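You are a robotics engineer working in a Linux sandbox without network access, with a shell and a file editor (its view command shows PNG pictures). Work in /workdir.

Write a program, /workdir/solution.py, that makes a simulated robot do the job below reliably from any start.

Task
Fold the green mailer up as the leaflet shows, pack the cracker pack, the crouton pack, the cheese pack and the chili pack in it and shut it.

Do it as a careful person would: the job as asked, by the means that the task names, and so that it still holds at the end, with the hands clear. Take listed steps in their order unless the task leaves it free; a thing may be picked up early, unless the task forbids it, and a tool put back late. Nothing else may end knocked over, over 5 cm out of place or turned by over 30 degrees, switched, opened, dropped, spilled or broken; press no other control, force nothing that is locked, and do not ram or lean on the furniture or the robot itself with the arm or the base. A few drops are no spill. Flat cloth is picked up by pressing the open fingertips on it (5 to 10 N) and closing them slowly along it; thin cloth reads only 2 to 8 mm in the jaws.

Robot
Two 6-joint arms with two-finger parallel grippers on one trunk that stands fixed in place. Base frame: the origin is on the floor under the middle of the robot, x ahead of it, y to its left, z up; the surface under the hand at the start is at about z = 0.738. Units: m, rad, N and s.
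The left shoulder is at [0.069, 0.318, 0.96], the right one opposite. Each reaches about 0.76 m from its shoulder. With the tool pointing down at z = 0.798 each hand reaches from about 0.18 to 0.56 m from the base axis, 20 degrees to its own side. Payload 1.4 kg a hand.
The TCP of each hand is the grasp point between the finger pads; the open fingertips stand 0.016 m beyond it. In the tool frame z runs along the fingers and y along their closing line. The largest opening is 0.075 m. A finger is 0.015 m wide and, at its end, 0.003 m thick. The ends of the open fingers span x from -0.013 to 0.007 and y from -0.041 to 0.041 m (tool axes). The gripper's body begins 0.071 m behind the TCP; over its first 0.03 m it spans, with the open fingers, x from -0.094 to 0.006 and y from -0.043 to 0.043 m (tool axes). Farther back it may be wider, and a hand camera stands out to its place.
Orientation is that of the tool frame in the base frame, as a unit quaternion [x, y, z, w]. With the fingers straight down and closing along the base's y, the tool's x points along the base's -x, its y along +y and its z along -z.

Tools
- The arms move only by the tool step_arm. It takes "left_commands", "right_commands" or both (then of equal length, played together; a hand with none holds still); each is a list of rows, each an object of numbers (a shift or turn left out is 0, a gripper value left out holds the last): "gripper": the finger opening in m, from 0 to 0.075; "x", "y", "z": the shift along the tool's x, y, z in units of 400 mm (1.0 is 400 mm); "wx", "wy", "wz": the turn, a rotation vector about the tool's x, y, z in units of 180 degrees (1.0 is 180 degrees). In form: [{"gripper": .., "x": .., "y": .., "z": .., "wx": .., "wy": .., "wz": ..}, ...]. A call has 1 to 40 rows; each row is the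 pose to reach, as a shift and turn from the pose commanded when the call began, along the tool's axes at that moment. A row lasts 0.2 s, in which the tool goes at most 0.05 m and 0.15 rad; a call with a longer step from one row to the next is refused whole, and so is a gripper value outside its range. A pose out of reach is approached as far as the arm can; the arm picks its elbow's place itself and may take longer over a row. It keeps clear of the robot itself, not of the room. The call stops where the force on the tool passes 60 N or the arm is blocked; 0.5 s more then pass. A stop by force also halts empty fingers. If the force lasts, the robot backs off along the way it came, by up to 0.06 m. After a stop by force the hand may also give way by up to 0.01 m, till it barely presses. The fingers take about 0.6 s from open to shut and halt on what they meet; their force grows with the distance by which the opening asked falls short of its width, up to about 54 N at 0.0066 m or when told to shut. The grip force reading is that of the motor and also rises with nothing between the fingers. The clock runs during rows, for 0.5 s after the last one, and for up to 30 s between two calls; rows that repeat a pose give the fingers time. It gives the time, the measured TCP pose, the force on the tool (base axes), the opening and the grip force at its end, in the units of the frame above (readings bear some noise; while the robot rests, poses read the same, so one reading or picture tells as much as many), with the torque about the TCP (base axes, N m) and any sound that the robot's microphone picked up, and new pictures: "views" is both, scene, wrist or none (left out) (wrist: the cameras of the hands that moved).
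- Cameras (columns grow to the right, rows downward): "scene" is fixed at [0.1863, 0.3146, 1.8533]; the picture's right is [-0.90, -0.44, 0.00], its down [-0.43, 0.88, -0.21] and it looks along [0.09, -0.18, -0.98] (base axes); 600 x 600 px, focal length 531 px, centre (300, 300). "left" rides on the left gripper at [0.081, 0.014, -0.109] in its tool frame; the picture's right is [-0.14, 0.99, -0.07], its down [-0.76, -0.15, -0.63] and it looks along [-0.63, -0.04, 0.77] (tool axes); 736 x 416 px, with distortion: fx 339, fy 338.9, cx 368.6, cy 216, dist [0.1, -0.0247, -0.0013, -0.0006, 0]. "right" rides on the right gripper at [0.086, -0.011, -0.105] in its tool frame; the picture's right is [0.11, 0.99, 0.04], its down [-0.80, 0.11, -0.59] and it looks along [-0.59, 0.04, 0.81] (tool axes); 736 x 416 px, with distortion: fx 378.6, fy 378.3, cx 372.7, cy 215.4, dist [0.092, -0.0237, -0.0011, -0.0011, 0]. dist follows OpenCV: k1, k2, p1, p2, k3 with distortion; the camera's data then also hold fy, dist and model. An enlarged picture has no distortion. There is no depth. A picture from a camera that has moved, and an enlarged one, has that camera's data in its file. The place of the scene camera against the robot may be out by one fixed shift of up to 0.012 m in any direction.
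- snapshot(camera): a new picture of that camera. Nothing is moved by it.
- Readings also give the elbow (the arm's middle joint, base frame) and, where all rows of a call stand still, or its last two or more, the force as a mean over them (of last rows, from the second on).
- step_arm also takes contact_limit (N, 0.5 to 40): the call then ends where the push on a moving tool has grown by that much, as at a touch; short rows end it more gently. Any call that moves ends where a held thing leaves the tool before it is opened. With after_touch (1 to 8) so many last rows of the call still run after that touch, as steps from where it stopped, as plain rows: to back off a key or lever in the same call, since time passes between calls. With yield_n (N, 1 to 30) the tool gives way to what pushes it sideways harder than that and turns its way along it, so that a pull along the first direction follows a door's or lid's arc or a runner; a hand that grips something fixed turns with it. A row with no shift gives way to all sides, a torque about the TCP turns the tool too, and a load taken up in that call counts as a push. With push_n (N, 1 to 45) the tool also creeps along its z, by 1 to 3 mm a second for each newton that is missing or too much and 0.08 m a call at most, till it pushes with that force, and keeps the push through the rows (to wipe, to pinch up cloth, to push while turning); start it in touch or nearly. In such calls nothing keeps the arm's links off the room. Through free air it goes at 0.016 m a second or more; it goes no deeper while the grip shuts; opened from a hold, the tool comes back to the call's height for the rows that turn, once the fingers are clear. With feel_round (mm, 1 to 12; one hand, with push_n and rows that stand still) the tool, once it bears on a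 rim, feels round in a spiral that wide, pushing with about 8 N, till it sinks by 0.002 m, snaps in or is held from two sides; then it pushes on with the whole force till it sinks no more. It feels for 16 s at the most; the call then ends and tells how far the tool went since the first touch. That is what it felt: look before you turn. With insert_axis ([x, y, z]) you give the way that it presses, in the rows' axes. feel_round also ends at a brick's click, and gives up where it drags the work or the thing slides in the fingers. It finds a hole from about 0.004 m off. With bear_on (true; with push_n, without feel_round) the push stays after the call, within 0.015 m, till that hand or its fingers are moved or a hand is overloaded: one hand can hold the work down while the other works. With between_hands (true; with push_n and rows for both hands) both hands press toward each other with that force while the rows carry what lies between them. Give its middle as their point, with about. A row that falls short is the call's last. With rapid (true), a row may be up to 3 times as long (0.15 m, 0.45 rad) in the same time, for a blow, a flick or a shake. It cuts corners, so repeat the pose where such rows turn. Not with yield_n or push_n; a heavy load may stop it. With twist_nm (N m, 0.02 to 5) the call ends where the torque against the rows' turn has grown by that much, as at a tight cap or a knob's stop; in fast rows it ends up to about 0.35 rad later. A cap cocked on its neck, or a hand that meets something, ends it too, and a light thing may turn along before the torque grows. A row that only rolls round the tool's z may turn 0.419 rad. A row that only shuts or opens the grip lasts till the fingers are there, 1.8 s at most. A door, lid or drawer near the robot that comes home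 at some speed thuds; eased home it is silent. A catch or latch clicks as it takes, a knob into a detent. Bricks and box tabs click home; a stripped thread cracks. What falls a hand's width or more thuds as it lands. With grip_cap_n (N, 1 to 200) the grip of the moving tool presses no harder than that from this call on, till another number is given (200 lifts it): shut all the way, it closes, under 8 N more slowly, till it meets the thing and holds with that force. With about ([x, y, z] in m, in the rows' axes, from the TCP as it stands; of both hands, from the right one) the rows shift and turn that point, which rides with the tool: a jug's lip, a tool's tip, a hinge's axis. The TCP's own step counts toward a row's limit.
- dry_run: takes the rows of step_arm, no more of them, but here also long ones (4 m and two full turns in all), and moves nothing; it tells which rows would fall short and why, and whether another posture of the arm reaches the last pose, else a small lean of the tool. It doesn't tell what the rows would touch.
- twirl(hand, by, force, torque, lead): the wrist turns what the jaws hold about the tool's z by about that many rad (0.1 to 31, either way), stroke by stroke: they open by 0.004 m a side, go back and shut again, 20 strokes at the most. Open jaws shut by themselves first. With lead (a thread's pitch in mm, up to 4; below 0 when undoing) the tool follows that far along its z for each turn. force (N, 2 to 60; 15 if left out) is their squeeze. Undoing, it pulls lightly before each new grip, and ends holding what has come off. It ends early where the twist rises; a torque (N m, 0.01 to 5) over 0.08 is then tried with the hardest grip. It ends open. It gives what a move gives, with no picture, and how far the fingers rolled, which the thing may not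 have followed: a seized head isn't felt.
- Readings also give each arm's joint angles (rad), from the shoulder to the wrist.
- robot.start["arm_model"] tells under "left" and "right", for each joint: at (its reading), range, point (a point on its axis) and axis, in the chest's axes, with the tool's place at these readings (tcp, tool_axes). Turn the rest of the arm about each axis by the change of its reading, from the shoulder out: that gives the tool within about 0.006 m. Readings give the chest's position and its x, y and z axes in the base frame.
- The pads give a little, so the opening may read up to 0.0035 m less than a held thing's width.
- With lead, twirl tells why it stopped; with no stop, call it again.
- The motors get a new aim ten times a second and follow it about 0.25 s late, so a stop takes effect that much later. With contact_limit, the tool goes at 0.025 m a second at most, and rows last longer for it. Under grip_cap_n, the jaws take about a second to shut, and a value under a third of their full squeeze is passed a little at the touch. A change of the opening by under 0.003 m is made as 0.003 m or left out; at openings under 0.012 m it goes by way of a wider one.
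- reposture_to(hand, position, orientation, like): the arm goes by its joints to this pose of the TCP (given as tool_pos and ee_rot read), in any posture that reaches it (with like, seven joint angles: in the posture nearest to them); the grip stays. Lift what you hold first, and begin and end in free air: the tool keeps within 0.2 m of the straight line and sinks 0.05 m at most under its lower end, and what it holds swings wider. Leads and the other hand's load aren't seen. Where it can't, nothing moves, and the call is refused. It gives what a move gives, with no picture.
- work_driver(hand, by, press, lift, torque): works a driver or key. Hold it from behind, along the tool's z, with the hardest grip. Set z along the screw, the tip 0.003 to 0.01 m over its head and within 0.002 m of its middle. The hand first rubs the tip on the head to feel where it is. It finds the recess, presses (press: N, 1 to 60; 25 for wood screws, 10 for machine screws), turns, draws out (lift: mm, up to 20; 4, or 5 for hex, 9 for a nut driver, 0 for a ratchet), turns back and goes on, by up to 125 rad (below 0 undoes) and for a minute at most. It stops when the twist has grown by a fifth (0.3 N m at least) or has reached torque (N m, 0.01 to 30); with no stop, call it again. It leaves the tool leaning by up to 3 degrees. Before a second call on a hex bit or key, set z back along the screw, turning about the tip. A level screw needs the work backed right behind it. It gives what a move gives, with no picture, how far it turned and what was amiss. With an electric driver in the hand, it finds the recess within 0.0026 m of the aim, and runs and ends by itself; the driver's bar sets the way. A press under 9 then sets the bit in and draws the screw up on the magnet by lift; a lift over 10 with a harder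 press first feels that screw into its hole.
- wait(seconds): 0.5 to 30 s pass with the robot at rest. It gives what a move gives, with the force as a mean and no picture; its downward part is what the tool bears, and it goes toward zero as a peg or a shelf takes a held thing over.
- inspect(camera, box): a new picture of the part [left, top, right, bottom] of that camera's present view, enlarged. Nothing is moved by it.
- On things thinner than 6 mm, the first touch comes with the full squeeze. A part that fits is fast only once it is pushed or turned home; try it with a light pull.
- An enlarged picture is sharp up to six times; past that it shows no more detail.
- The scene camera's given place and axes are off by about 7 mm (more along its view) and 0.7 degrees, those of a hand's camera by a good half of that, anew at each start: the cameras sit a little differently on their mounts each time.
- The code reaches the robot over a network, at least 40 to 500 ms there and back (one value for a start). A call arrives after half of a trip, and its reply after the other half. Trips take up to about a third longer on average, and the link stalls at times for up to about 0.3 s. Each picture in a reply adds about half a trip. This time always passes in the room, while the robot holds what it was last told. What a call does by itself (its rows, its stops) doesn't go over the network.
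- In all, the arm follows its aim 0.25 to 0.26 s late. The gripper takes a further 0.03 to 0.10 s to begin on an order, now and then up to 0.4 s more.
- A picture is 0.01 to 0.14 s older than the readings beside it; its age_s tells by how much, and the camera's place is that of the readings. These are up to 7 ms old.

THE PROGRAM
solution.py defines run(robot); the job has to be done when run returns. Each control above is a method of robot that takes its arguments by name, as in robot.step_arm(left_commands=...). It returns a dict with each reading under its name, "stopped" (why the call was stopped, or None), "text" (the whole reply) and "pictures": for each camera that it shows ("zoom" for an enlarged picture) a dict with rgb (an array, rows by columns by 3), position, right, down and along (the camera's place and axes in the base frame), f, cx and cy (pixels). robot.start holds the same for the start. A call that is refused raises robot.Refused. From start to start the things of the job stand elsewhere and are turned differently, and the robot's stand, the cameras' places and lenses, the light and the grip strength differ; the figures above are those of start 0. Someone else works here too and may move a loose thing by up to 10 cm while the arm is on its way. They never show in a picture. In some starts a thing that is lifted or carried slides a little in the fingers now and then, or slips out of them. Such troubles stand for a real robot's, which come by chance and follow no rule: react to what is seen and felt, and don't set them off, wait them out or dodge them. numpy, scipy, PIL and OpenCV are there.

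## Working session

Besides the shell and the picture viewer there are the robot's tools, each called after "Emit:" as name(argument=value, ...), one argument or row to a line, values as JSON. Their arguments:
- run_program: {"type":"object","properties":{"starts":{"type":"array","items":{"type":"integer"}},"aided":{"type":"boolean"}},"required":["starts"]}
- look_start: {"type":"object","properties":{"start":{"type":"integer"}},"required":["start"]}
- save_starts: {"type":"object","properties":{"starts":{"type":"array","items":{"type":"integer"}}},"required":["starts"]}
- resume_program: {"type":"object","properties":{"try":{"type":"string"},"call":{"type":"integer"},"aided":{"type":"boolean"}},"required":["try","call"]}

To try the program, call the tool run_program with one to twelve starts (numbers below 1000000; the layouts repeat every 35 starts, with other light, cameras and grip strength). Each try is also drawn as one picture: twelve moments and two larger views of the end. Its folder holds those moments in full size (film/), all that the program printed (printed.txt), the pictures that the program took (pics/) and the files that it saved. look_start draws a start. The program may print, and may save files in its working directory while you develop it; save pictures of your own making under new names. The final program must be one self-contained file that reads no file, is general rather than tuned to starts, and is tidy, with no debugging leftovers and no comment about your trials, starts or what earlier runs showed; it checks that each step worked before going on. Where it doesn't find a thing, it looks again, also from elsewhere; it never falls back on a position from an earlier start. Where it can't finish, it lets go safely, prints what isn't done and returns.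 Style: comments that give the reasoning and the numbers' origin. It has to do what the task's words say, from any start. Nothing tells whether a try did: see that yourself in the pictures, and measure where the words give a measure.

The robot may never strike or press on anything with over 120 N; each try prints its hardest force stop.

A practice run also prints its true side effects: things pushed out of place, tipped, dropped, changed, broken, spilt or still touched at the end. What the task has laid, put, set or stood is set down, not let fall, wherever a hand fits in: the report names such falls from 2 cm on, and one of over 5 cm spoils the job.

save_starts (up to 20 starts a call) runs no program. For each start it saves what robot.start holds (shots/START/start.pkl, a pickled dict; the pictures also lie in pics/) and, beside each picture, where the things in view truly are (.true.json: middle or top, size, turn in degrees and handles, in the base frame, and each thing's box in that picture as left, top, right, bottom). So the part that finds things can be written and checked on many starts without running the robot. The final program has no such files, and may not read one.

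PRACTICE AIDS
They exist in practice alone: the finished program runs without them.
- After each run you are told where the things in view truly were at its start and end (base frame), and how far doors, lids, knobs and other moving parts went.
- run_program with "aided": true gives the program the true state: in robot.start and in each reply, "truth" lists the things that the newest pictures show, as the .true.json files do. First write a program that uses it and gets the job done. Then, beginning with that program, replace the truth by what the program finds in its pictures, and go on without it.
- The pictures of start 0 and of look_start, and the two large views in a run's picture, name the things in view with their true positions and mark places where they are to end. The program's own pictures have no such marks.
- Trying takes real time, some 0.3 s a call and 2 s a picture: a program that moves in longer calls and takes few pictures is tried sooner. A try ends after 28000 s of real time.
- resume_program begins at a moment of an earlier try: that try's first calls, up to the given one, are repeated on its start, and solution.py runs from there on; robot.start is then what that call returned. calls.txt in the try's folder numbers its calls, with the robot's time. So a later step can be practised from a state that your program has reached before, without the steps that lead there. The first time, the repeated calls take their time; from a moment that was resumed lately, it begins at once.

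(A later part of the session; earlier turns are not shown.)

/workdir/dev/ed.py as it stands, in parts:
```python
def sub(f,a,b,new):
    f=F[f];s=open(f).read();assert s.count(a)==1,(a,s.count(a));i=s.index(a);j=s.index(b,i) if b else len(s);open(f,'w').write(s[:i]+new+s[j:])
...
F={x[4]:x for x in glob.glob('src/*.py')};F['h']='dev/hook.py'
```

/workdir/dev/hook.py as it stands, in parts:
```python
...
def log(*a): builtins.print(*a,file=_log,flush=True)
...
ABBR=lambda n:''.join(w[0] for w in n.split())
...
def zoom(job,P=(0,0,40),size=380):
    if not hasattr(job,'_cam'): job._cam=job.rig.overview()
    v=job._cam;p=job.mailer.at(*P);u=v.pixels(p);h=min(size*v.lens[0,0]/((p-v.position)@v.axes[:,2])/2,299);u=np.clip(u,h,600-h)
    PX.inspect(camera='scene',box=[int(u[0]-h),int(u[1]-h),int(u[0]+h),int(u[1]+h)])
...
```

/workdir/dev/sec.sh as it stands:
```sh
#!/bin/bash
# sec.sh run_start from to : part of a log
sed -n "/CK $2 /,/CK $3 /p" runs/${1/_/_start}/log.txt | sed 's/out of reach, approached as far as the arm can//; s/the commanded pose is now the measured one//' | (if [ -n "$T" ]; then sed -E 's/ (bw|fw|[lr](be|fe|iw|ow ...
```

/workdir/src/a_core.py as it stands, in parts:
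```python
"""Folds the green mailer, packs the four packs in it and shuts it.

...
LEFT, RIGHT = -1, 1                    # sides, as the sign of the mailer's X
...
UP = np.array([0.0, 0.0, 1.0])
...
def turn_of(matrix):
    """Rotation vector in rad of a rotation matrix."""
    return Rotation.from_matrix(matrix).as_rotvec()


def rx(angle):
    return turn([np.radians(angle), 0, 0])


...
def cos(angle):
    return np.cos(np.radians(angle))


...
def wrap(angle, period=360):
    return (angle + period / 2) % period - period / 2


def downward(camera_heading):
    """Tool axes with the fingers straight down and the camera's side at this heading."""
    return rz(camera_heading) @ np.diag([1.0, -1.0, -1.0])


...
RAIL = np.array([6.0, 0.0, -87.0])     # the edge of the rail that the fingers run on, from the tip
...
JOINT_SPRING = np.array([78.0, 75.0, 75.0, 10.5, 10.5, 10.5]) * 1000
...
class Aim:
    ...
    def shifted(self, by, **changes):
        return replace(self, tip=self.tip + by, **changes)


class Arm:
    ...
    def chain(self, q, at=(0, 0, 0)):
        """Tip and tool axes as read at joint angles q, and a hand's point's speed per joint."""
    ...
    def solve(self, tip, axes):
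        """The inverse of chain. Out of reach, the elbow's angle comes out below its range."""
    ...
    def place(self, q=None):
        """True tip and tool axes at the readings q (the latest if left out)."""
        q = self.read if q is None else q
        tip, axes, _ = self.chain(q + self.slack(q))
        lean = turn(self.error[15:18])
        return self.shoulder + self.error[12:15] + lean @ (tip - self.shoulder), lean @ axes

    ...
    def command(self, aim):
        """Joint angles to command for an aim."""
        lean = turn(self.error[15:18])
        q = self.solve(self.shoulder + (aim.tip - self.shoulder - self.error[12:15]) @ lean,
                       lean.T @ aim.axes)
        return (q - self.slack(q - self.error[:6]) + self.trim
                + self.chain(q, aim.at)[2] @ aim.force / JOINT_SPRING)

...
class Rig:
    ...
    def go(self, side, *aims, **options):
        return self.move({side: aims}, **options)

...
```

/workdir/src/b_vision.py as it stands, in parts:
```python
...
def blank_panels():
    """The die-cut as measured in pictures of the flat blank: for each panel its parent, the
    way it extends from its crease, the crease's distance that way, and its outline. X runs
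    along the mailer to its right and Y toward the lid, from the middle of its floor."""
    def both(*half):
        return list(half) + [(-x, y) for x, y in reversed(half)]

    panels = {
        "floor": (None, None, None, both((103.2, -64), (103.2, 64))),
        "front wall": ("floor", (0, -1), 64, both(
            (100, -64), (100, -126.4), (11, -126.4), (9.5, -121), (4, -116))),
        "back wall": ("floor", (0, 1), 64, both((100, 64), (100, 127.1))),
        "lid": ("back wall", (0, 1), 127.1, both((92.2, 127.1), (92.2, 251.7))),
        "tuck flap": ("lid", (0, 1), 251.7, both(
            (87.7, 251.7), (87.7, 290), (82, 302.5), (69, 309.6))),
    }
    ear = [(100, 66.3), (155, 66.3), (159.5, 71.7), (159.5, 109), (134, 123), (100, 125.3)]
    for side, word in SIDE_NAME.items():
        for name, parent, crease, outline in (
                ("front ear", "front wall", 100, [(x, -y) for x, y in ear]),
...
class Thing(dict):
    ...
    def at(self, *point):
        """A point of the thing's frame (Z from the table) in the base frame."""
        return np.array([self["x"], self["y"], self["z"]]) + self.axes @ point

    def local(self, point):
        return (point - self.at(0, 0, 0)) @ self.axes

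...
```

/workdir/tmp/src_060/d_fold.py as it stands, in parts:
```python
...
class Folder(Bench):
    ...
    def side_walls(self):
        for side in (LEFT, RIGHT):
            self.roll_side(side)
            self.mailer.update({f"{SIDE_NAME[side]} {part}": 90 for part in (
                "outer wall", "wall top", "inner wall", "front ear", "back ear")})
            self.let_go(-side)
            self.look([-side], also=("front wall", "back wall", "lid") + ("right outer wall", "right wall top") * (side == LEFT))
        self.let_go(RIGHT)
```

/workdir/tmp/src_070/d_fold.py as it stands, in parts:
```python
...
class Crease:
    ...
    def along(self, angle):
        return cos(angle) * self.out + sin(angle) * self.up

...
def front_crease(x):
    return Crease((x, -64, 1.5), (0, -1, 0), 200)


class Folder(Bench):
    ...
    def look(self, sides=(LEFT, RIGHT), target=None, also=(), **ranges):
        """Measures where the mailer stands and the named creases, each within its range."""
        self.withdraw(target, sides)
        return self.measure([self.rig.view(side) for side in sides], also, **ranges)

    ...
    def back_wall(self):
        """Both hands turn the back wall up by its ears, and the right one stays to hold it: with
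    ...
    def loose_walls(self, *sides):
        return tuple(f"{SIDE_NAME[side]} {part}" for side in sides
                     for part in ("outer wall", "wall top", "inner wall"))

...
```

```bash
cd /workdir; for s in 9 11 6 15; do echo "== $s"; W=150 K='llw|rlw|low|row' bash dev/sec.sh 070_$s lsR lw | grep -E 'back_wall:25|pin_ears|ease_back|LOOK|>|let_go|pinch' | sed -n '/back_wall:25/,/LOOK/p' | head -22 | sed -E 's/est\([^)]*\)//; s/LOOK [0-9.]*s/L/; s/ease_back:9/eb/'; done
```

```text
== 9
 #414 back_wall:25 l tip[-105 21 23] off[-5 -3 0] w3 F[1.2 1.1 -5.4] d(8 13 -4) lbe=92 lfe=89 rbe=87 rfe=90
 #415 back_wall:25 l tip[-106 21 24] off[-6 -3 1] w2 F[1. 0.8 -3.5] d(8 13 -4) lbe=92 lfe=89 rbe=86 rfe=90
 #416 pin_ears:20 r tip[101 32 20] off[2 -4 9] w31 F[-2.5 6.3 -17.6] d(1 25 1) lbe=90 lfe=86 rbe=86 rfe=89
 #417 eb r tip[101 32 21] off[2 -3 6] w31 F[-1.8 4.4 -15.6] d(1 25 1) lbe=90 lfe=86 rbe=86 rfe=89
 #418 eb r tip[101 32 21] off[2 -3 3] w31 F[-1.2 2.3 -13.3] d(1 25 1) lbe=90 lfe=86 rbe=86 rfe=89
 #419 eb r tip[100 31 21] off[1 -3 -1] w30 F[-0.3 0.7 -10.9] d(1 25 1) lbe=90 lfe=86 rbe=85 rfe=88
 #420 eb r tip[102 29 21] off[3 -4 -4] w30 F[0.3 -1.4 -7.2] d(2 24 1) lbe=90 lfe=87 rbe=85 rfe=88
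 #421 eb r tip[104 25 20] off[5 -7 -8] w30 F[0.4 -2. -5.1] d(5 22 0) lbe=90 lfe=87 rbe=85 rfe=88
 #422 eb l tip[-109 23 24] off[-9 -1 0] w2 F[1. -1.2 -2.6] d(6 22 -1) lbe=91 lfe=87 rbe=85 rfe=89
 #423 eb l tip[-108 25 26] off[-8 0 0] w2 F[0.8 -1.3 -2.6] d(7 22 -1) lbe=91 lfe=87 rbe=85 rfe=89
 #424 eb l tip[-107 26 27] off[-7 0 0] w2 F[1. -0.8 -3.2] d(8 22 -1) lbe=92 lfe=87 rbe=85 rfe=89
 #425 pinch:3 r tip[99 23 20] off[0 -9 -8] w2 F[1.7 -1.2 -4.7] d(10 21 -1) lbe=91 lfe=87 rbe=86 rfe=86
 #426 let_go:4 l tip[-108 24 26] off[-3 -1 -1] w25 F[-0.5 -1.7 2.5] d(11 23 -2) lbe=91 lfe=87 rbe=87 rfe=87
L #430 t=761  d(11.3 -15.6 0.6 -2.0) tilt0 fw=77/77 bw=77/76 lfe=?/91 lbe=91/92 lwt=?/2 liw=?/2 rfe=87/86 rbe=88/90 rwt=0/
 #503 back_wall:25 l tip[-104 13 20] off[-4 -11 -3] w3 F[1.5 4. -7.6] d(14 9 -2) TILT1 lbe=89 lfe=84 liw=61 lwt=28 rbe=89 rfe=89
 #504 back_wall:25 l tip[-103 13 21] off[-3 -10 -2] w2 F[1.1 3.3 -5.1] d(14 9 -2) TILT1 lbe=89 lfe=84 liw=61 lwt=28 rbe=89 rfe=89
 #505 pin_ears:20 r tip[106 36 21] off[7 0 10] w31 F[-4.2 6.2 -19.9] d(7 26 5) TILT1 lbe=85 lfe=79 liw=61 lwt=28 rbe=84 rfe=82
 #506 eb r tip[106 36 21] off[7 1 7] w31 F[-3.5 4.5 -18.6] d(7 26 5) TILT1 lbe=85 lfe=79 liw=61 lwt=28 rbe=84 rfe=82
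 #507 eb r tip[106 36 21] off[7 1 3] w30 F[-2.8 2.3 -16.2] d(7 26 5) TILT1 lbe=85 lfe=79 liw=61 lwt=28 rbe=84 rfe=83
 #508 eb r tip[105 35 21] off[6 1 0] w30 F[-1.6 -0.6 -11.5] d(7 26 5) TILT1 lbe=85 lfe=79 liw=61 lwt=28 rbe=84 rfe=83
 #509 eb r tip[106 31 20] off[7 -2 -5] w30 F[-0.7 -2.5 -6.4] d(9 25 4) TILT1 lbe=86 lfe=79 liw=61 lwt=28 rbe=84 rfe=84
 #510 eb r tip[106 30 20] off[7 -3 -7] w30 F[-0.3 -3.2 -4.6] d(10 24 4) TILT1 lbe=86 lfe=80 liw=61 lwt=28 rbe=84 rfe=85
== 11
 #412 back_wall:25 l tip[-103 22 21] off[-3 -1 -2] w3 F[0.5 0.6 -5.1] d(-7 5 0) lbe=90 lfe=86 rbe=89 rfe=91
 #413 back_wall:25 l tip[-103 23 22] off[-3 -1 -1] w2 F[0.3 -0.1 -2.6] d(-7 5 0) lbe=90 lfe=87 rbe=89 rfe=91
 #414 pin_ears:20 r tip[103 10 13] off[4 -25 2] w31 F[-6.4 22.2 -36.7] d(-7 4 1) lbe=90 lfe=86 rbe=89 rfe=94
 #415 eb r tip[103 11 15] off[4 -24 0] w31 F[-6. 20.7 -34.7] d(-7 4 1) lbe=90 lfe=86 rbe=89 rfe=94
 #416 eb r tip[103 11 15] off[4 -24 -3] w30 F[-5.1 18.3 -31.7] d(-7 4 1) lbe=90 lfe=86 rbe=89 rfe=94
 #417 eb r tip[102 11 15] off[3 -24 -7] w30 F[-3.6 14.2 -24.5] d(-7 4 1) lbe=90 lfe=86 rbe=89 rfe=94
 #418 eb r tip[102 10 15] off[3 -23 -10] w30 F[-2.2 11. -19.7] d(-7 4 1) lbe=90 lfe=86 rbe=89 rfe=94
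 #419 eb r tip[102 10 15] off[3 -22 -13] w30 F[-1.2 8.4 -15.7] d(-7 4 1) lbe=90 lfe=86 rbe=89 rfe=94
 #420 eb r tip[103 10 15] off[4 -21 -17] w30 F[-0.1 5.4 -11.2] d(-7 4 1) lbe=90 lfe=86 rbe=89 rfe=93
 #421 eb r tip[103 10 15] off[4 -21 -20] w30 F[0.8 2.9 -7.4] d(-7 4 1) lbe=90 lfe=86 rbe=89 rfe=93
 #422 eb r tip[106 8 15] off[7 -21 -24] w30 F[1. 1.3 -4.6] d(-7 4 1) lbe=90 lfe=86 rbe=89 rfe=89
 #423 eb r tip[110 3 13] off[11 -25 -28] w30 F[0.8 0.8 -2.1] d(-7 4 1) lbe=90 lfe=86 rbe=89 rfe=89
 #424 eb l tip[-103 21 22] off[-3 -3 -3] w2 F[0.2 -0.3 -3.5] d(-7 4 1) lbe=91 lfe=86 rbe=89 rfe=89
 #425 eb l tip[-103 22 24] off[-3 -3 -2] w2 F[0.2 -0.5 -3.4] d(-7 4 1) lbe=91 lfe=86 rbe=89 rfe=89
 #426 eb l tip[-104 22 25] off[-4 -3 -2] w2 F[0.2 -0.5 -2.7] d(-7 4 1) lbe=91 lfe=86 rbe=89 rfe=88
 #427 pinch:3 r tip[104 7 17] off[5 -21 -24] w2 F[2.8 -1.4 2.2] d(-2 6 2) lbe=89 lfe=86 rbe=89 rfe=89
 #428 let_go:4 l tip[-100 21 25] off[1 -1 1] w25 F[0.2 0.9 -2.1] d(-2 5 2) lbe=89 lfe=86 rbe=89 rfe=89
L #432 t=741  d(-4.4 3.3 -1.4 -0.5) tilt0 fw=75/72 bw=39/46 lfe=86/85 lbe=?/92 lwt=?/7 rfe=90/89 rbe=89/90 rwt=0/7 riw=-0
 #462 back_wall:25 l tip[-102 21 18] off[-2 -3 -5] w3 F[-0.7 -2.3 -1.3] d(-3 2 1) lbe=89 lfe=86 rbe=90 rfe=90
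 #463 back_wall:25 l tip[-101 21 18] off[-1 -3 -5] w2 F[-0.7 -2.1 0. ] d(-3 2 1) lbe=89 lfe=86 rbe=89 rfe=90
 #464 pin_ears:20 r tip[104 30 14] off[5 -6 3] w30 F[-3.4 6.1 -17. ] d(-4 2 1) lbe=89 lfe=88 rbe=89 rfe=90
 #465 eb r tip[105 30 15] off[6 -6 0] w30 F[-2.5 3.8 -14.6] d(-4 2 1) lbe=89 lfe=88 rbe=89 rfe=90
== 6
 #394 back_wall:25 l tip[-99 23 18] off[1 0 -5] w3 F[-0. -0.1 -4.3] d(-4 13 2) lbe=89 lfe=91 rbe=91 rfe=91
 #395 back_wall:25 l tip[-100 23 19] off[0 0 -5] w2 F[-0.2 -0.6 -2. ] d(-4 13 2) lbe=89 lfe=91 rbe=91 rfe=91
 #396 pin_ears:20 r tip[100 20 14] off[1 -16 3] w30 F[-7. 16.9 -28.1] d(-5 15 3) lbe=88 lfe=89 rbe=89 rfe=94
 #397 eb r tip[100 21 14] off[1 -15 0] w30 F[-5.9 14.3 -24.7] d(-5 15 3) lbe=88 lfe=89 rbe=89 rfe=94
 #398 eb r tip[99 21 15] off[0 -14 -3] w30 F[-4.6 11.5 -21.4] d(-5 15 3) lbe=88 lfe=89 rbe=89 rfe=95
 #399 eb r tip[99 21 15] off[0 -13 -7] w30 F[-3. 8.1 -16.7] d(-5 15 3) lbe=88 lfe=89 rbe=89 rfe=94
 #400 eb r tip[99 21 15] off[0 -13 -10] w30 F[-1.6 5.3 -12.9] d(-5 15 4) lbe=88 lfe=89 rbe=89 rfe=94
 #401 eb r tip[100 20 16] off[1 -12 -12] w30 F[-0.1 2.4 -8.9] d(-5 15 4) lbe=88 lfe=89 rbe=89 rfe=94
 #402 eb r tip[101 20 16] off[2 -12 -16] w30 F[1.1 -0.8 -4.4] d(-5 15 4) lbe=88 lfe=89 rbe=89 rfe=90
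 #403 eb r tip[106 16 15] off[7 -15 -20] w30 F[1.1 -1.9 -1.4] d(-5 15 3) lbe=88 lfe=89 rbe=89 rfe=82
 #404 eb r tip[109 12 14] off[10 -17 -23] w30 F[1.2 -2.5 0.7] d(-5 15 3) lbe=88 lfe=89 rbe=89 rfe=81
 #405 eb r tip[109 12 14] off[10 -18 -22] w30 F[0.8 -1.5 -0.6] d(-5 15 3) lbe=88 lfe=89 rbe=89 rfe=81
 #406 eb r tip[109 12 14] off[10 -18 -21] w30 F[0.4 -0.2 -2.3] d(-5 15 3) lbe=88 lfe=89 rbe=89 rfe=81
 #407 eb r tip[109 13 13] off[10 -19 -19] w30 F[-0.1 0.5 -3.2] d(-5 15 3) lbe=88 lfe=89 rbe=89 rfe=81
 #408 eb l tip[-102 23 20] off[-2 -1 -5] w2 F[-0.1 -1. -1.8] d(-5 15 4) lbe=88 lfe=89 rbe=89 rfe=81
 #409 eb l tip[-102 23 21] off[-2 -2 -5] w2 F[-0.1 -0.8 -1.9] d(-5 15 4) lbe=88 lfe=89 rbe=89 rfe=81
 #410 pinch:3 r tip[108 13 14] off[9 -18 -19] w2 F[1. -0.7 -0.8] d(-5 15 4) lbe=88 lfe=89 rbe=83 rfe=83
 #411 let_go:4 l tip[-102 24 22] off[0 1 1] w25 F[0.1 0.1 -0.3] d(-5 15 4) lbe=88 lfe=89 rbe=85 rfe=86
L #415 t=724  d(6.5 8.8 -3.0 0.5) tilt0 fw=82/81 bw=87/88 l=-2/0 lfe=89/87 lbe=?/90 lwt=?/4 liw=?/3 rfe=86/90 rbe=86/89 r
== 15
 #389 back_wall:25 l tip[-100 23 19] off[0 0 -4] w3 F[0.3 0.2 -5. ] d(0 6 -1) lbe=91 lfe=91 rbe=88 rfe=91
 #390 back_wall:25 l tip[-100 24 20] off[0 0 -4] w2 F[-0.1 -0.6 -2.3] d(0 6 -2) lbe=92 lfe=91 rbe=88 rfe=90
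 #391 pin_ears:20 r tip[102 31 15] off[3 -5 4] w30 F[-2.6 5.8 -18.2] d(0 5 -1) lbe=91 lfe=91 rbe=88 rfe=93
 #392 eb r tip[102 31 15] off[3 -4 1] w30 F[-2.1 4.3 -16.5] d(0 5 -1) lbe=91 lfe=91 rbe=88 rfe=93
 #393 eb r tip[102 31 16] off[3 -4 -2] w30 F[-1.4 2.3 -14.4] d(0 5 -1) lbe=91 lfe=91 rbe=88 rfe=93
 #394 eb r tip[102 31 16] off[3 -3 -6] w30 F[-0.3 -0.7 -10.2] d(0 5 -1) lbe=91 lfe=91 rbe=88 rfe=93
 #395 eb r tip[103 28 16] off[4 -5 -9] w30 F[0.3 -1.7 -7. ] d(0 5 -1) lbe=91 lfe=91 rbe=88 rfe=92
 #396 eb r tip[104 26 16] off[5 -7 -12] w30 F[0.7 -2.9 -3.9] d(0 5 -1) lbe=91 lfe=91 rbe=88 rfe=90
 #397 eb l tip[-101 23 20] off[-1 -1 -5] w2 F[0. -0.6 -2.7] d(0 5 -1) lbe=91 lfe=91 rbe=88 rfe=90
 #398 eb l tip[-101 23 22] off[-1 -1 -4] w2 F[0. -0.5 -2.8] d(0 5 -1) lbe=92 lfe=91 rbe=88 rfe=90
 #399 pinch:3 r tip[101 25 16] off[2 -8 -12] w2 F[2. -3.9 -0.4] d(1 5 -1) lbe=91 lfe=91 rbe=88 rfe=89
 #400 let_go:4 l tip[-100 26 22] off[1 2 0] w25 F[0.1 0.1 -0.4] d(1 5 -1) lbe=92 lfe=91 rbe=88 rfe=89
L #404 t=828  d(0.2 -0.5 -1.6 -1.0) tilt0 fw=87/86 bw=87/89 lfe=?/88 lbe=92/94 lwt=?/2 liw=?/1 rfe=89/87 rbe=88/91 rwt=0/
```

```bash
cd /workdir; cat dev/build.py; cat dev/e80.py | head -20; cat dev/ed.py
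cat > dev/e81.py <<'E'
def wrench(job,s):
    a=job.arms[s];q=a.read;tau=JOINT_SPRING*(a.command(a.aim)-a.trim-q)
    tip,ax,J=a.chain(q);W=np.array([turn_of(a.chain(q+1e-5*e)[1]@ax.T)/1e-5 for e in np.eye(6)])
    w=np.linalg.solve(np.hstack([J,W]),tau);F=w[:3]@job.mailer.axes;M=w[3:]@job.mailer.axes
    p,R=a.place();z=R[:,2]@job.mailer.axes
    return 'tip%s rail%s lean%.1f F%s Mx%.0f'%(job.mailer.local(p).round().astype(int),job.mailer.local(p+R@RAIL)[1:].round().astype(int),np.degrees(np.arctan2(z[1],-z[2])),F.round(1),M[0])
def st(job,tag,s=RIGHT):
    T=PX.T;M=job.mailer;t=T['green mailer'];d=M.local(np.array(t['centre'])*1000)
    o='%s #%d %s d(%.0f %.0f %.0f)%s '%(tag,PX.n,wrench(job,s),d[0],d[1],wrap(t['yaw']-M['yaw']),'' if 'green mailer' in PX.fresh else '?')
    o+=' '.join('%s=%.0f'%(ABBR(n),T['green mailer '+n]['now']) for n in('front wall','back wall','right outer wall') if 'green mailer '+n in PX.fresh)
    log(re.sub(r'\[ +','[',re.sub(' +',' ',o)))
class Done(Exception): pass
def main(job):
    def pin():
        self=job;front=front_crease(99);arm=self.arms[RIGHT];stands=self.mailer['front wall']
        zoom(job,(30,0,30),170);st(job,'L0',LEFT);st(job,'R0')
        loose=replace(arm.aim,force=0*UP);self.rig.go(RIGHT,loose,replace(loose,grip=30));st(job,'open',LEFT)
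        for lean,op,ahead,N in((53,30,17,7),(57,30,17,7),(50,30,17,7),(53,20,17,7),(55,24,24,13),(58,24,24,13)):
            def aim(angle,press):
                axes=rx(lean)@downward(-90)
                return self.mailer.aim(front.at(angle+ahead,60.3/cos(ahead))-axes@RAIL,axes,-press*front.along(min(angle,90)+10),grip=op,pace=5,at=RAIL)
            log('==',lean,op,ahead,N)
            self.rig.go(RIGHT,*[aim(stands,0).shifted(8*UP)]*2);st(job,'over')
            self.rig.go(RIGHT,aim(stands,N),aim(stands,N));st(job,'land')
            self.rig.go(RIGHT,aim(98,N),aim(98,N));st(job,'push')
            PX.snapshot(camera='right');zoom(job,(30,0,30),170)
            self.rig.go(RIGHT,aim(stands,3),aim(stands,0).shifted(8*UP))
        raise Done
    job.pin_ears=pin
    job.look(also=job.loose_walls(LEFT, RIGHT) + ("front wall",), back_wall=(0, 75))
    try: job.back_wall()
    except Done: pass
E
python3 dev/build.py e81 070 lsR
```

```text
import sys,glob,base64,zlib,pickle,os
# build.py final | build.py exp [runprefix[,runprefix] checkpoint]
src=''.join(open(f).read() for f in sorted(glob.glob('src/*.py')))
if sys.argv[1]!='final':
    st=[]
    if len(sys.argv)>2:
        for f in [f for r in sys.argv[2].split(',') for c in sys.argv[3].split(',') for f in sorted(glob.glob('runs/%s/ck_%s.pkl'%(r if 'start' in r else r+'*',c)))]:
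            b=open(f,'rb').read();st.append((f.split('ck_')[1][:-4],base64.b64encode(zlib.compress(b)).decode()));print(f.split('/')[1],st[-1][0],pickle.loads(b)[0],end='; ')
    src+='STATE=%r\nCK=None\n%s\n'%(st,os.environ.get('X',''))+open('dev/hook.py').read()+open('dev/%s.py'%sys.argv[1]).read()
open('solution.py','w').write(src.rstrip()+'\n');compile(src,'solution.py','exec')
def main(job):
    job.survey()
    dice=np.random.default_rng(1)
    from collections import Counter
    for pack in job.packs:
        side=job.nearer_arm(pack);arm=job.arms[side];s=arm.name
        for _ in range(3): job.approach(pack,side,ANY_HOLD)
        G=job.grasps(pack,side,[(20,pack['length']<67)]) or job.grasps(pack,side,ANY_HOLD)
        if not G: job.withdraw();continue
        g=max(G,key=lambda aim: np.trace(aim.axes.T @ arm.aim.axes))
        job.rig.go(side,g.shifted(30*UP,swing=True),g.shifted(24*UP));job.rig.settle(side);job.rig.go(side,replace(g,pace=10),g)
        n,t=min(((n,t) for n,t in PX.T.items() if n.endswith('pack')),key=lambda p:np.linalg.norm(np.array(p[1]['centre'])*1000-pack.at(0,0,8)))
        end=abs(g.axes[:,1]@pack.axes[:,0])>.7;span=1000*t['size'][0 if end else 1]
        log(n,s,'end' if end else 'side','true',span,'est %.1f'%pack['length' if end else 'width'])
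        def J(w):
            r=PX.step_arm(**{s+'_commands':[dict(gripper=min(w,75)/1000)]*3},grip_cap_n=2);return 1000*r[s+'_width'],r[s+'_grasp_force']
        EO,EC,R=Counter(),Counter(),[]
        for trial in range(14):
            free=span+dice.uniform(2,3)
            for _ in range(30):
def sub(f,a,b,new):
    f=F[f];s=open(f).read();assert s.count(a)==1,(a,s.count(a));i=s.index(a);j=s.index(b,i) if b else len(s);open(f,'w').write(s[:i]+new+s[j:])
def rep(f,a,b):
    f=F[f];s=open(f).read();assert s.count(a)==1,(a,s.count(a));open(f,'w').write(s.replace(a,b))
import glob
F={x[4]:x for x in glob.glob('src/*.py')};F['h']='dev/hook.py'
070_start11 lsR 379; 070_start15 lsR 358; 070_start16 lsR 348; 070_start4 lsR 400; 070_start6 lsR 363; 070_start7 lsR 375; 070_start9 lsR 382; 
```

Emit:
resume_program(
  try="070_start11",
  call=379,
  aided=true,
)

```text
start 11: the program ran to its end; ended at 774 s after 76 calls; force stops 1, the hardest at 60 N; side effects: tb box left back ear is still touched; picture: runs/081_start11/film.png
truly, at the start (base frame, m): green mailer middle [0.366, 0.016, 0.745], turned -122.0 degrees; cracker pack middle [0.679, 0.123, 0.752], turned 146.0 degrees; green mailer inside top [0.369, 0.014, 0.747], turned -122.0 degrees; crouton pack middle [0.444, -0.319, 0.752], turned -148.0 degrees; cheese pack middle [0.315, -0.267, 0.753], turned 27.0 degrees; chili pack middle [0.549, 0.426, 0.752], turned 119.0 degrees; green mailer right outer wall middle [0.295, -0.099, 0.745], turned to 0.0 degrees (shut 90.0, open 0.0); green mailer left front ear middle [0.353, 0.175, 0.745], turned to -0.0 degrees (shut 90.0, open 0.0); green mailer right wall top middle [0.277, -0.129, 0.745], turned to 0.0 degrees (shut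 90.0, open 0.0); green mailer right back ear middle [0.379, -0.143, 0.745], turned to 0.0 degrees (shut 90.0, open 0.0); green mailer right inner wall middle [0.259, -0.158, 0.745], turned to 0.0 degrees (shut 90.0, open 0.0); green mailer left outer wall middle [0.437, 0.131, 0.745], turned to 0.0 degrees (shut 90.0, open 0.0); green mailer left wall top middle [0.455, 0.161, 0.745], turned to 0.0 degrees (shut 90.0, open 0.0); green mailer right front ear middle [0.218, -0.044, 0.745], turned to -0.0 degrees (shut 90.0, open 0.0); green mailer left inner wall middle [0.473, 0.19, 0.745], turned to 0.0 degrees (shut 90.0, open 0.0); green mailer front wall middle [0.285, 0.066, 0.745], turned to 0.0 degrees (shut 90.0, open 0.0)
truly, at the end (base frame, m): green mailer middle [0.398, 0.007, 0.745], turned -88.0 degrees; cracker pack middle [0.381, 0.411, 0.752], turned -161.0 degrees; green mailer inside top [0.402, 0.007, 0.747], turned -88.0 degrees; crouton pack middle [0.444, -0.319, 0.752], turned -148.0 degrees; cheese pack middle [0.358, -0.386, 0.753], turned -17.0 degrees; chili pack middle [0.549, 0.426, 0.752], turned 119.0 degrees; green mailer left back ear middle [0.431, 0.108, 0.777], turned to 89.3 degrees (shut 90.0, open 0.0); green mailer right back ear middle [0.438, -0.093, 0.777], turned to 86.5 degrees (shut 90.0, open 0.0); green mailer left outer wall middle [0.394, 0.141, 0.755], turned to 17.7 degrees (shut 90.0, open 0.0); green mailer right outer wall middle [0.402, -0.127, 0.753], turned to 14.4 degrees (shut 90.0, open 0.0); green mailer right front ear middle [0.359, -0.093, 0.781], turned to 91.5 degrees (shut 90.0, open 0.0); green mailer left front ear middle [0.353, 0.106, 0.781], turned to 88.4 degrees (shut 90.0, open 0.0);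 green mailer right wall top middle [0.403, -0.161, 0.762], turned to 0.1 degrees (shut 90.0, open 0.0); green mailer left wall top middle [0.393, 0.174, 0.765], turned to 0.1 degrees (shut 90.0, open 0.0); green mailer right inner wall middle [0.404, -0.194, 0.77], turned to -0.0 degrees (shut 90.0, open 0.0); green mailer left inner wall middle [0.392, 0.206, 0.776], turned to -0.0 degrees (shut 90.0, open 0.0)
truly, parts that move: green mailer right outer wall turns from 90 (shut) to 0 (open) degrees: 0 at the start, 0 to 23.2 on the way, 14.4 at the end; green mailer left front ear turns from 90 (shut) to 0 (open) degrees: -0 at the start, -1.2 to 157 on the way, 88.4 at the end; green mailer right wall top turns from 90 (shut) to 0 (open) degrees: 0 at the start, 0 to 0.1 on the way, 0.1 at the end; green mailer right back ear turns from 90 (shut) to 0 (open) degrees: 0 at the start, 0 to 155.2 on the way, 86.5 at the end; green mailer right inner wall turns from 90 (shut) to 0 (open) degrees: 0 at the start, 0 to 0 on the way, -0 at the end; green mailer left outer wall turns from 90 (shut) to 0 (open) degrees: 0 at the start, 0 to 23.4 on the way, 17.7 at the end; green mailer left wall top turns from 90 (shut) to 0 (open) degrees: 0 at the start, 0 to 0.1 on the way, 0.1 at the end; green mailer right front ear turns from 90 (shut) to 0 (open) degrees: -0 at the start, -1.2 to 163.1 on the way, 91.5 at the end
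```

Emit:
resume_program(
  try="070_start9",
  call=382,
  aided=true,
)

```text
start 9: the program ran to its end; ended at 797 s after 70 calls; force stops 0; side effects: tb crackers broken; tb box left front ear is still touched; tb box left back ear is still touched; picture: runs/082_start9/film.png
truly, at the start (base frame, m): green mailer middle [0.392, 0.146, 0.733], turned -101.0 degrees; cracker pack middle [0.268, 0.344, 0.741], turned 18.0 degrees; green mailer inside top [0.396, 0.145, 0.735], turned -101.0 degrees; crouton pack middle [0.406, -0.169, 0.741], turned 173.0 degrees; cheese pack middle [0.579, 0.403, 0.74], turned -174.0 degrees; chili pack middle [0.298, -0.19, 0.74], turned 80.0 degrees; green mailer right front ear middle [0.275, 0.037, 0.733], turned to -0.0 degrees (shut 90.0, open 0.0); green mailer right inner wall middle [0.354, -0.055, 0.733], turned to 0.0 degrees (shut 90.0, open 0.0); green mailer right wall top middle [0.36, -0.021, 0.733], turned to 0.0 degrees (shut 90.0, open 0.0); green mailer right outer wall middle [0.367, 0.013, 0.733], turned to 0.0 degrees (shut 90.0, open 0.0); green mailer left front ear middle [0.324, 0.29, 0.733], turned to -0.0 degrees (shut 90.0, open 0.0); green mailer front wall middle [0.299, 0.164, 0.733], turned to 0.0 degrees (shut 90.0, open 0.0); green mailer left outer wall middle [0.418, 0.278, 0.733], turned to 0.0 degrees (shut 90.0, open 0.0); green mailer left wall top middle [0.425, 0.312, 0.733], turned to 0.0 degrees (shut 90.0, open 0.0); green mailer right back ear middle [0.46, 0.001, 0.733], turned to 0.0 degrees (shut 90.0, open 0.0); green mailer left inner wall middle [0.431, 0.346, 0.733], turned to 0.0 degrees (shut 90.0, open 0.0)
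truly, at the end (base frame, m): green mailer middle [0.429, -0.009, 0.735], turned -88.0 degrees; cracker pack middle [0.457, 0.482, 0.741], turned 29.0 degrees; green mailer inside top [0.433, -0.009, 0.737], turned -88.0 degrees; crouton pack middle [0.528, -0.348, 0.741], turned 174.0 degrees; cheese pack middle [0.579, 0.403, 0.74], turned -174.0 degrees; chili pack middle [0.423, -0.368, 0.74], turned -10.0 degrees; green mailer right front ear middle [0.388, -0.116, 0.77], turned to 79.0 degrees (shut 90.0, open 0.0); green mailer left back ear middle [0.464, 0.093, 0.771], turned to 88.0 degrees (shut 90.0, open 0.0); green mailer left outer wall middle [0.424, 0.124, 0.745], turned to 17.7 degrees (shut 90.0, open 0.0); green mailer right outer wall middle [0.433, -0.143, 0.743], turned to 13.7 degrees (shut 90.0, open 0.0); green mailer left front ear middle [0.381, 0.093, 0.77], turned to 82.7 degrees (shut 90.0, open 0.0); green mailer right back ear middle [0.471, -0.111, 0.771], turned to 83.0 degrees (shut 90.0, open 0.0); green mailer right wall top middle [0.434, -0.177, 0.751], turned to 0.3 degrees (shut 90.0, open 0.0); green mailer left wall top middle [0.423, 0.157, 0.755], turned to 0.1 degrees (shut 90.0, open 0.0); green mailer right inner wall middle [0.435, -0.21, 0.76], turned to 0.1 degrees (shut 90.0, open 0.0); green mailer left inner wall middle [0.421, 0.19, 0.766], turned to 0.0 degrees (shut 90.0, open 0.0)
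truly, parts that move: green mailer right front ear turns from 90 (shut) to 0 (open) degrees: -0 at the start, -1 to 161.5 on the way, 79 at the end; green mailer right inner wall turns from 90 (shut) to 0 (open) degrees: 0 at the start, 0 to 0.1 on the way, 0.1 at the end; green mailer right wall top turns from 90 (shut) to 0 (open) degrees: 0 at the start, 0 to 0.3 on the way, 0.3 at the end; green mailer right outer wall turns from 90 (shut) to 0 (open) degrees: 0 at the start, 0 to 23.6 on the way, 13.7 at the end; green mailer left front ear turns from 90 (shut) to 0 (open) degrees: -0 at the start, -1 to 163.1 on the way, 82.7 at the end; green mailer front wall turns from 90 (shut) to 0 (open) degrees: 0 at the start, 0 to 134.7 on the way, 77.4 at the end; green mailer left outer wall turns from 90 (shut) to 0 (open) degrees: 0 at the start, 0 to 23.3 on the way, 17.7 at the end; green mailer left wall top turns from 90 (shut) to 0 (open) degrees: 0 at the start, 0 to 0.1 on the way, 0.1 at the end
```

```bash
cd /workdir; cut -c1-125 runs/081_start11/log.txt | grep -v '^over'; cut -c1-125 runs/082_start9/log.txt| grep -v '^over'
```

```text
CK lsR resumed 379
L0 #417 tip[-102 21 22] rail[-36 88] lean36.8 F[4.5 4.2 -4.4] Mx-1093 d(-6 4 1) row=18
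R0 #417 tip[99 21 24] rail[-35 91] lean36.5 F[-0.7 0.8 -5.7] Mx116 d(-6 4 1) row=18
open #418 tip[-102 21 22] rail[-36 89] lean36.7 F[3.4 3. -4.6] Mx-698 d(-6 4 1) row=18
== 53 30 17 7
land #420 tip[103 5 17] rail[-67 66] lean52.1 F[-4.1 6.8 -14.8] Mx771 d(-6 4 1) row=18
push #421 tip[103 7 14] rail[-63 65] lean50.1 F[-11. 27.2 -34. ] Mx-122 d(-6 4 1) row=18
== 57 30 17 7
land #426 tip[105 8 22] rail[-68 65] lean56.3 F[-5.5 7.8 -14.2] Mx537 d(-6 4 1) row=18
push #427 tip[100 15 19] rail[-59 64] lean54.9 F[-7. 23.8 -31.6] Mx959 d(-7 3 1) row=18
== 50 30 17 7
land #432 tip[103 2 13] rail[-68 65] lean49.2 F[-6.4 8.1 -13.9] Mx47 d(-7 3 1) row=18
push #433 tip[102 2 8] rail[-65 65] lean45.7 F[-9.5 24.7 -33.9] Mx31 d(-7 3 2) row=15
== 53 20 17 7
land #438 tip[104 5 16] rail[-67 65] lean52.1 F[-5.8 6.7 -13.9] Mx500 d(-7 3 2) row=14
   > 439 stopped in row 6 (right hand): the force on the tool passed its limit at 60 N (the readings are from after the stop)
push #440 tip[98 27 21] rail[-46 68] lean53.1 F[0.7 -0.1 -0.3] Mx89 d(-7 3 2) row=14
== 55 24 24 13
land #445 tip[101 24 21] rail[-51 65] lean55.3 F[-0.5 -1.7 -9.3] Mx638 d(-7 3 2) row=14
push #446 tip[101 36 14] rail[-38 60] lean54.5 F[-4.5 9.9 -22.4] Mx594 d(-7 3 2) row=14
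== 58 24 24 13
land #451 tip[106 24 22] rail[-53 63] lean57.9 F[-1.1 -0.1 -9.5] Mx389 d(-7 3 2) row=14
push #452 tip[105 37 18] rail[-39 60] lean57.3 F[-4.6 10.2 -24.2] Mx1090 d(-7 3 2) row=14
real 265 cpu 3
CK lsR resumed 382
L0 #415 tip[-106 19 23] rail[-36 91] lean35.6 F[3.5 -0. -7.8] Mx774 d(7 12 -4) row=18
R0 #415 tip[95 26 23] rail[-31 89] lean37.2 F[1.1 -3.2 -2.4] Mx491 d(7 12 -4) row=18
open #416 tip[-106 19 23] rail[-36 91] lean35.6 F[3.4 -0.1 -7.8] Mx792 d(7 12 -4) row=18
== 53 30 17 7
land #418 tip[98 15 22] rail[-59 68] lean53.7 F[-1.8 2.6 -10.7] Mx573 d(7 13 -4) row=18
push #419 tip[95 36 22] rail[-38 68] lean54.4 F[-2. 6.8 -16.7] Mx635 d(2 24 2) row=18
== 57 30 17 7
land #424 tip[101 15 25] rail[-62 67] lean57.2 F[-3.9 4.1 -11.5] Mx490 d(7 17 -2) row=18
push #425 tip[101 40 25] rail[-38 66] lean58.3 F[-3.5 6.2 -15.7] Mx652 d(0 31 3) row=18
== 50 30 17 7
land #430 tip[100 7 15] rail[-63 66] lean49.6 F[-0.5 3.7 -12.1] Mx762 d(6 22 -1) row=14
push #431 tip[101 30 15] rail[-41 66] lean50.3 F[-3.9 7.4 -17.9] Mx563 d(1 35 4) row=14
== 53 20 17 7
land #436 tip[102 10 17] rail[-63 65] lean52.5 F[-1.7 2.9 -11.5] Mx877 d(7 26 0) row=14
push #437 tip[101 31 17] rail[-43 64] lean53.1 F[-3.4 8.7 -18.1] Mx614 d(1 39 4) row=14
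== 55 24 24 13
land #442 tip[103 17 19] rail[-57 65] lean54.1 F[-2.2 4.3 -15.6] Mx755 d(7 29 0) row=14
push #443 tip[103 41 20] rail[-34 64] lean55.5 F[-4. 8.3 -24.4] Mx1087 d(1 41 6) row=14
== 58 24 24 13
land #448 tip[104 20 21] rail[-57 64] lean57.1 F[-2.1 3.2 -14.3] Mx771 d(9 31 1) row=14
push #449 tip[104 43 23] rail[-35 63] lean58.8 F[-3.9 9.2 -22.8] Mx707 d(2 44 7) row=14
real 231 cpu 3
```

```bash
cd /workdir; ls runs/081_start11/pics | grep png | tail -16; cat dev/mont.py; python3 - <<'E'
import cv2,glob,numpy as np
R=sorted(glob.glob('runs/081_start11/pics/*right.png'))[-6:];Z=sorted(glob.glob('runs/081_start11/pics/*zoom.png'))[-6:]
rows=[]
for i in (0,4):
    a=cv2.imread(R[i]);z=cv2.resize(cv2.imread(Z[i]),(416,416));rows.append(np.hstack([a,z]))
cv2.imwrite('tmp/z.png',np.vstack(rows))
E
```

```text
428_left.png
429_right.png
465_scene.png
466_zoom.png
471_right.png
472_zoom.png
477_right.png
478_zoom.png
483_right.png
484_zoom.png
490_right.png
491_zoom.png
497_right.png
498_zoom.png
503_right.png
504_zoom.png
import sys,glob,cv2,numpy as np
# usage: mont.py run pattern cols size [slice]
run=sorted(glob.glob('runs/*'))[-1] if sys.argv[1]=='-' else glob.glob('runs/'+sys.argv[1]+'*')[0]
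f=sorted(glob.glob(run+'/'+sys.argv[2]));cols=int(sys.argv[3]);s=int(sys.argv[4])
if len(sys.argv)>5: f=eval('f['+sys.argv[5]+']') if ':' in sys.argv[5] else [f[int(i)] for i in sys.argv[5].split(',')]
ims=[]
for x in f:
    im=cv2.imread(x);im=cv2.resize(im,(s,int(s*im.shape[0]/im.shape[1])),interpolation=cv2.INTER_AREA)
    cv2.putText(im,x.split('/')[-1][:-4],(3,14),0,.5,(0,0,0),3);cv2.putText(im,x.split('/')[-1][:-4],(3,14),0,.5,(0,255,255),1);ims.append(im)
H=max(i.shape[0] for i in ims);ims=[np.pad(i,((0,H-i.shape[0]),(0,0),(0,0))) for i in ims]
while len(ims)%cols: ims.append(0*ims[0])
cv2.imwrite('tmp/z.png',np.vstack([np.hstack(ims[i:i+cols]) for i in range(0,len(ims),cols)]));print(run,len(f))
```

View /workdir/tmp/z.png

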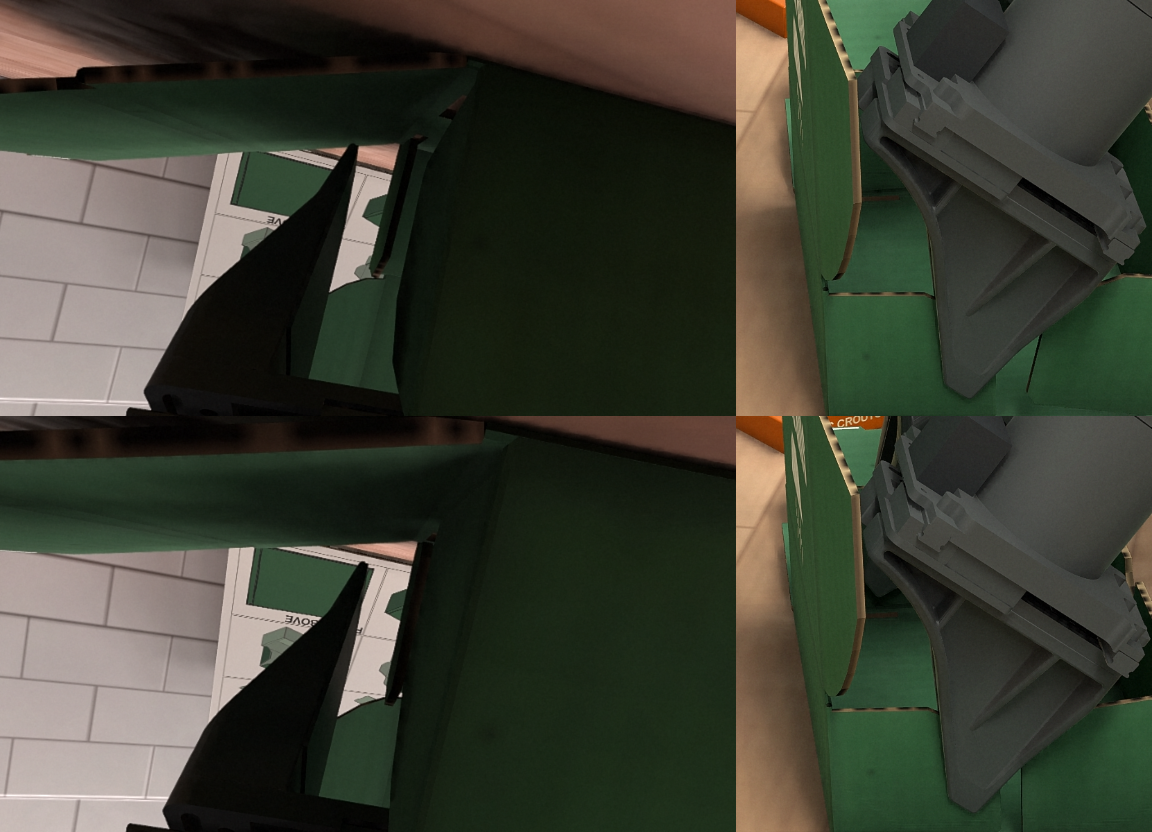

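```bash
cd /workdir; for s in 7 15; do echo "== $s"; W=130 T=1 bash dev/sec.sh 070_$s packed shut | sed -n '/lower_lid/,$p' | grep -vE 'leave_wing|pinch|grip:' | sed -E 's/est\([^)]*\)//; s/LOOK [0-9.]*s/L/; s/ [lr]lw=[0-9?\/]*//g' | head -$((s==7?18:52)); done
```

```text
== 7
 #622 lower_lid:10 l tip[-46 -80 122] off[-1 0 1] w2 F[0.4 0.9 -3.8] d(-17 -13 1) l=68 tf=-5
L #624 t=1228  d(-13.6 4.4 0.1 -0.2) tilt0 l=68/70 tf=-5/0 
 #628 lower_lid:12 r tip[61 -27 102] off[1 0 -1] w0 F[-0.5 -0.3 -3.6] d(-5 -12 -0) l=70 tf=-7
 #629 lower_lid:14 l tip[-134 -126 181] off[1 1 2] w50 F[0.2 0.7 -0.4] d(-5 -12 -0) l=70
 #630 bend_flap:7 r tip[62 -35 65] off[2 -1 -2] w0 F[-0.6 0. -20.1] d(-5 -13 -0) l=88
L #632 t=1248  d(-9.9 11.2 0.1 2.0) tilt0 l=88/92 
 #636 bend_flap:10 l tip[35 -103 80] off[0 -1 0] w0 F[-0.1 0. 0.2] d(-11 -10 2) l=88
 #637 bend_flap:11 l tip[35 -107 63] off[0 -2 -5] w0 F[-1.7 -1. 3.7] d(-11 -10 2) l=88 tf=16
 #638 bend_flap:12 l tip[-44 -142 147] off[1 0 -3] w0 F[-1.5 -1.2 3.5] d(-11 -10 2) l=88 tf=16
 #640 bend_flap:14 r tip[61 -16 117] off[1 -1 -6] w0 F[0.4 -0.2 0.4] d(-9 -11 2) l=82 tf=16
L #645 t=1280  d(-10.5 8.5 0.1 0.6) tilt0 l=?/85 tf=16/22 
 #650 shut:9 r tip[2 -34 66] off[2 0 -1] w0 F[-1.1 0.2 -15.4] d(-9 -10 1) l=88 tf=16
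L #655 t=1302  d(-8.5 8.8 0.1 1.3) tilt0 l=?/89 tf=16/26 
CK shut #656 t=1305  d(-8.5 8.8 0.1 1.3) tilt0 l=?/89 tf=16/26 
== 15
 #597 lower_lid:10 l tip[-44 -80 123] off[1 0 3] w2 F[0.5 1. -3.5] d(-1 1 -1) l=66 tf=-4
L #599 t=1221  d(0.2 -5.7 -1.6 -0.5) tilt0 l=66/70 tf=-4/0 
 #603 lower_lid:12 r tip[59 -28 102] off[-1 -2 -1] w0 F[0.5 -0.3 -2.4] d(6 0 -1) l=68 tf=-6
 #604 lower_lid:14 l tip[-137 -127 181] off[1 0 1] w50 F[0.7 2.2 -1.2] d(6 0 -1) l=68
 #605 bend_flap:7 r tip[62 -35 63] off[2 -1 -4] w0 F[-0.2 -0.2 -19.6] d(6 0 -1) l=88
L #607 t=1244  d(2.5 -0.8 -1.6 0.3) tilt0 l=88/92 
 #613 bend_flap:10 l tip[36 -103 81] off[1 0 1] w0 F[0.6 0.5 -0.9] d(1 2 0) l=88
 #614 bend_flap:11 l tip[36 -108 64] off[1 -3 -4] w0 F[-1. -0.1 1.7] d(1 2 0) l=88 tf=16
 #615 bend_flap:12 l tip[-43 -143 148] off[2 -1 -2] w0 F[-0.7 -0.1 1. ] d(1 2 0) l=88 tf=16
 #617 bend_flap:14 r tip[58 -17 118] off[-2 -2 -4] w0 F[1.4 -0. 1.3] d(2 2 0) l=76 tf=16
L #622 t=1279  d(1.2 -3.3 -1.6 0.6) tilt0 l=?/81 tf=16/13 
 #626 shut:9 r tip[2 -35 64] off[2 -1 -2] w0 F[-0.5 -0. -15.2] d(3 1 1) l=88 tf=16
L #631 t=1300  d(1.3 -2.0 -1.6 -0.5) tilt0 l=?/75 tf=16/81 
 #632 shoehorn:7 r tip[145 -2 118] off[1 -2 -1] w0 F[0.2 0. 0.8] d(2 1 -1) l=70 tf=16
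 #636 shoehorn:8 r tip[102 -1 60] off[3 -1 -6] w0 F[-0.4 0.1 -24.2] d(2 1 -1) l=70 tf=16
 #642 shoehorn:10 l tip[41 -105 37] off[3 -3 5] w0 F[0.1 0.8 -1. ] d(2 1 -1) l=87 tf=45
 #643 shoehorn:13 l tip[34 -62 77] off[-4 16 -5] w0 F[-0.7 0.8 2.9] d(2 1 -1) l=88 tf=30
 #644 shoehorn:15 l tip[33 -23 85] off[-5 27 7] w0 F[-0.1 -1.4 2.2] d(2 1 -1) l=81 tf=27
 #645 shoehorn:20 l tip[48 -25 71] off[10 30 23] w0 F[-2. -5.2 -0. ] d(2 1 -1) l=87 tf=27
 #652 tuck_in:3 r tip[74 -38 70] off[14 -10 -27] w0 F[-0.8 -0.1 -1.5] d(2 1 -1) l=88 tf=27
 #653 tuck_in:6 l tip[-41 -88 124] off[-9 2 -14] w0 F[-1.5 -3.6 4.9] d(1 -2 -2) l=87 tf=27
 #654 tuck_in:8 r tip[74 -38 67] off[14 -4 0] w0 F[-5.4 1.5 -11.9] d(-0 -2 -2) l=88 tf=25
L #659 t=1364  d(1.4 -3.0 -1.6 -0.5) tilt0 l=?/76 tf=25/20 
 #660 shoehorn:7 r tip[145 0 121] off[1 0 1] w0 F[-0.2 -0. 0. ] d(3 1 -1) l=71 tf=25
 #665 shoehorn:8 r tip[104 0 60] off[5 0 -6] w0 F[-0.4 -0.3 -23.9] d(3 1 -1) l=71 tf=25
 #669 shoehorn:10 l tip[38 -137 75] off[0 0 -1] w0 F[-0.6 -0.2 0.8] d(3 1 -1) l=70 tf=25
 #670 shoehorn:13 l tip[37 -79 79] off[-1 -1 -3] w0 F[-0.2 4. 0.9] d(3 1 -1) l=57 tf=79
 #671 shoehorn:15 l tip[38 -47 81] off[0 3 3] w0 F[-0.2 2.7 0.5] d(3 1 -1) l=48 tf=108
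 #672 shoehorn:20 l tip[41 -53 52] off[3 2 4] w0 F[0.1 0.4 -2.4] d(3 2 -1) l=60 tf=110
 #677 tuck_in:3 r tip[60 -14 101] off[0 14 5] w0 F[-0.6 -2.5 -8.2] d(3 2 -2) l=68 tf=114
 #678 tuck_in:6 l tip[-34 -93 130] off[-2 -3 -8] w0 F[-1.7 -1.6 2.5] d(5 -8 -6) l=84 tf=95
 #679 tuck_in:8 r tip[69 -33 62] off[9 1 -5] w0 F[-2.4 0.2 -8.8] d(5 -8 -6) l=91 tf=88
L #684 t=1422  d(0.6 -3.6 -1.6 -1.0) tilt0 l=?/95 tf=?/86 
 #687 shut:9 r tip[8 -38 59] off[8 -4 -7] w0 F[-1. 0.1 -14.2] d(4 1 -1) l=91 tf=88
L #692 t=1442  d(1.3 -1.3 -1.6 0.2) tilt0 l=?/95 tf=?/86 
CK shut #693 t=1446  d(1.3 -1.3 -1.6 0.2) tilt0 l=?/95 tf=?/86 
```

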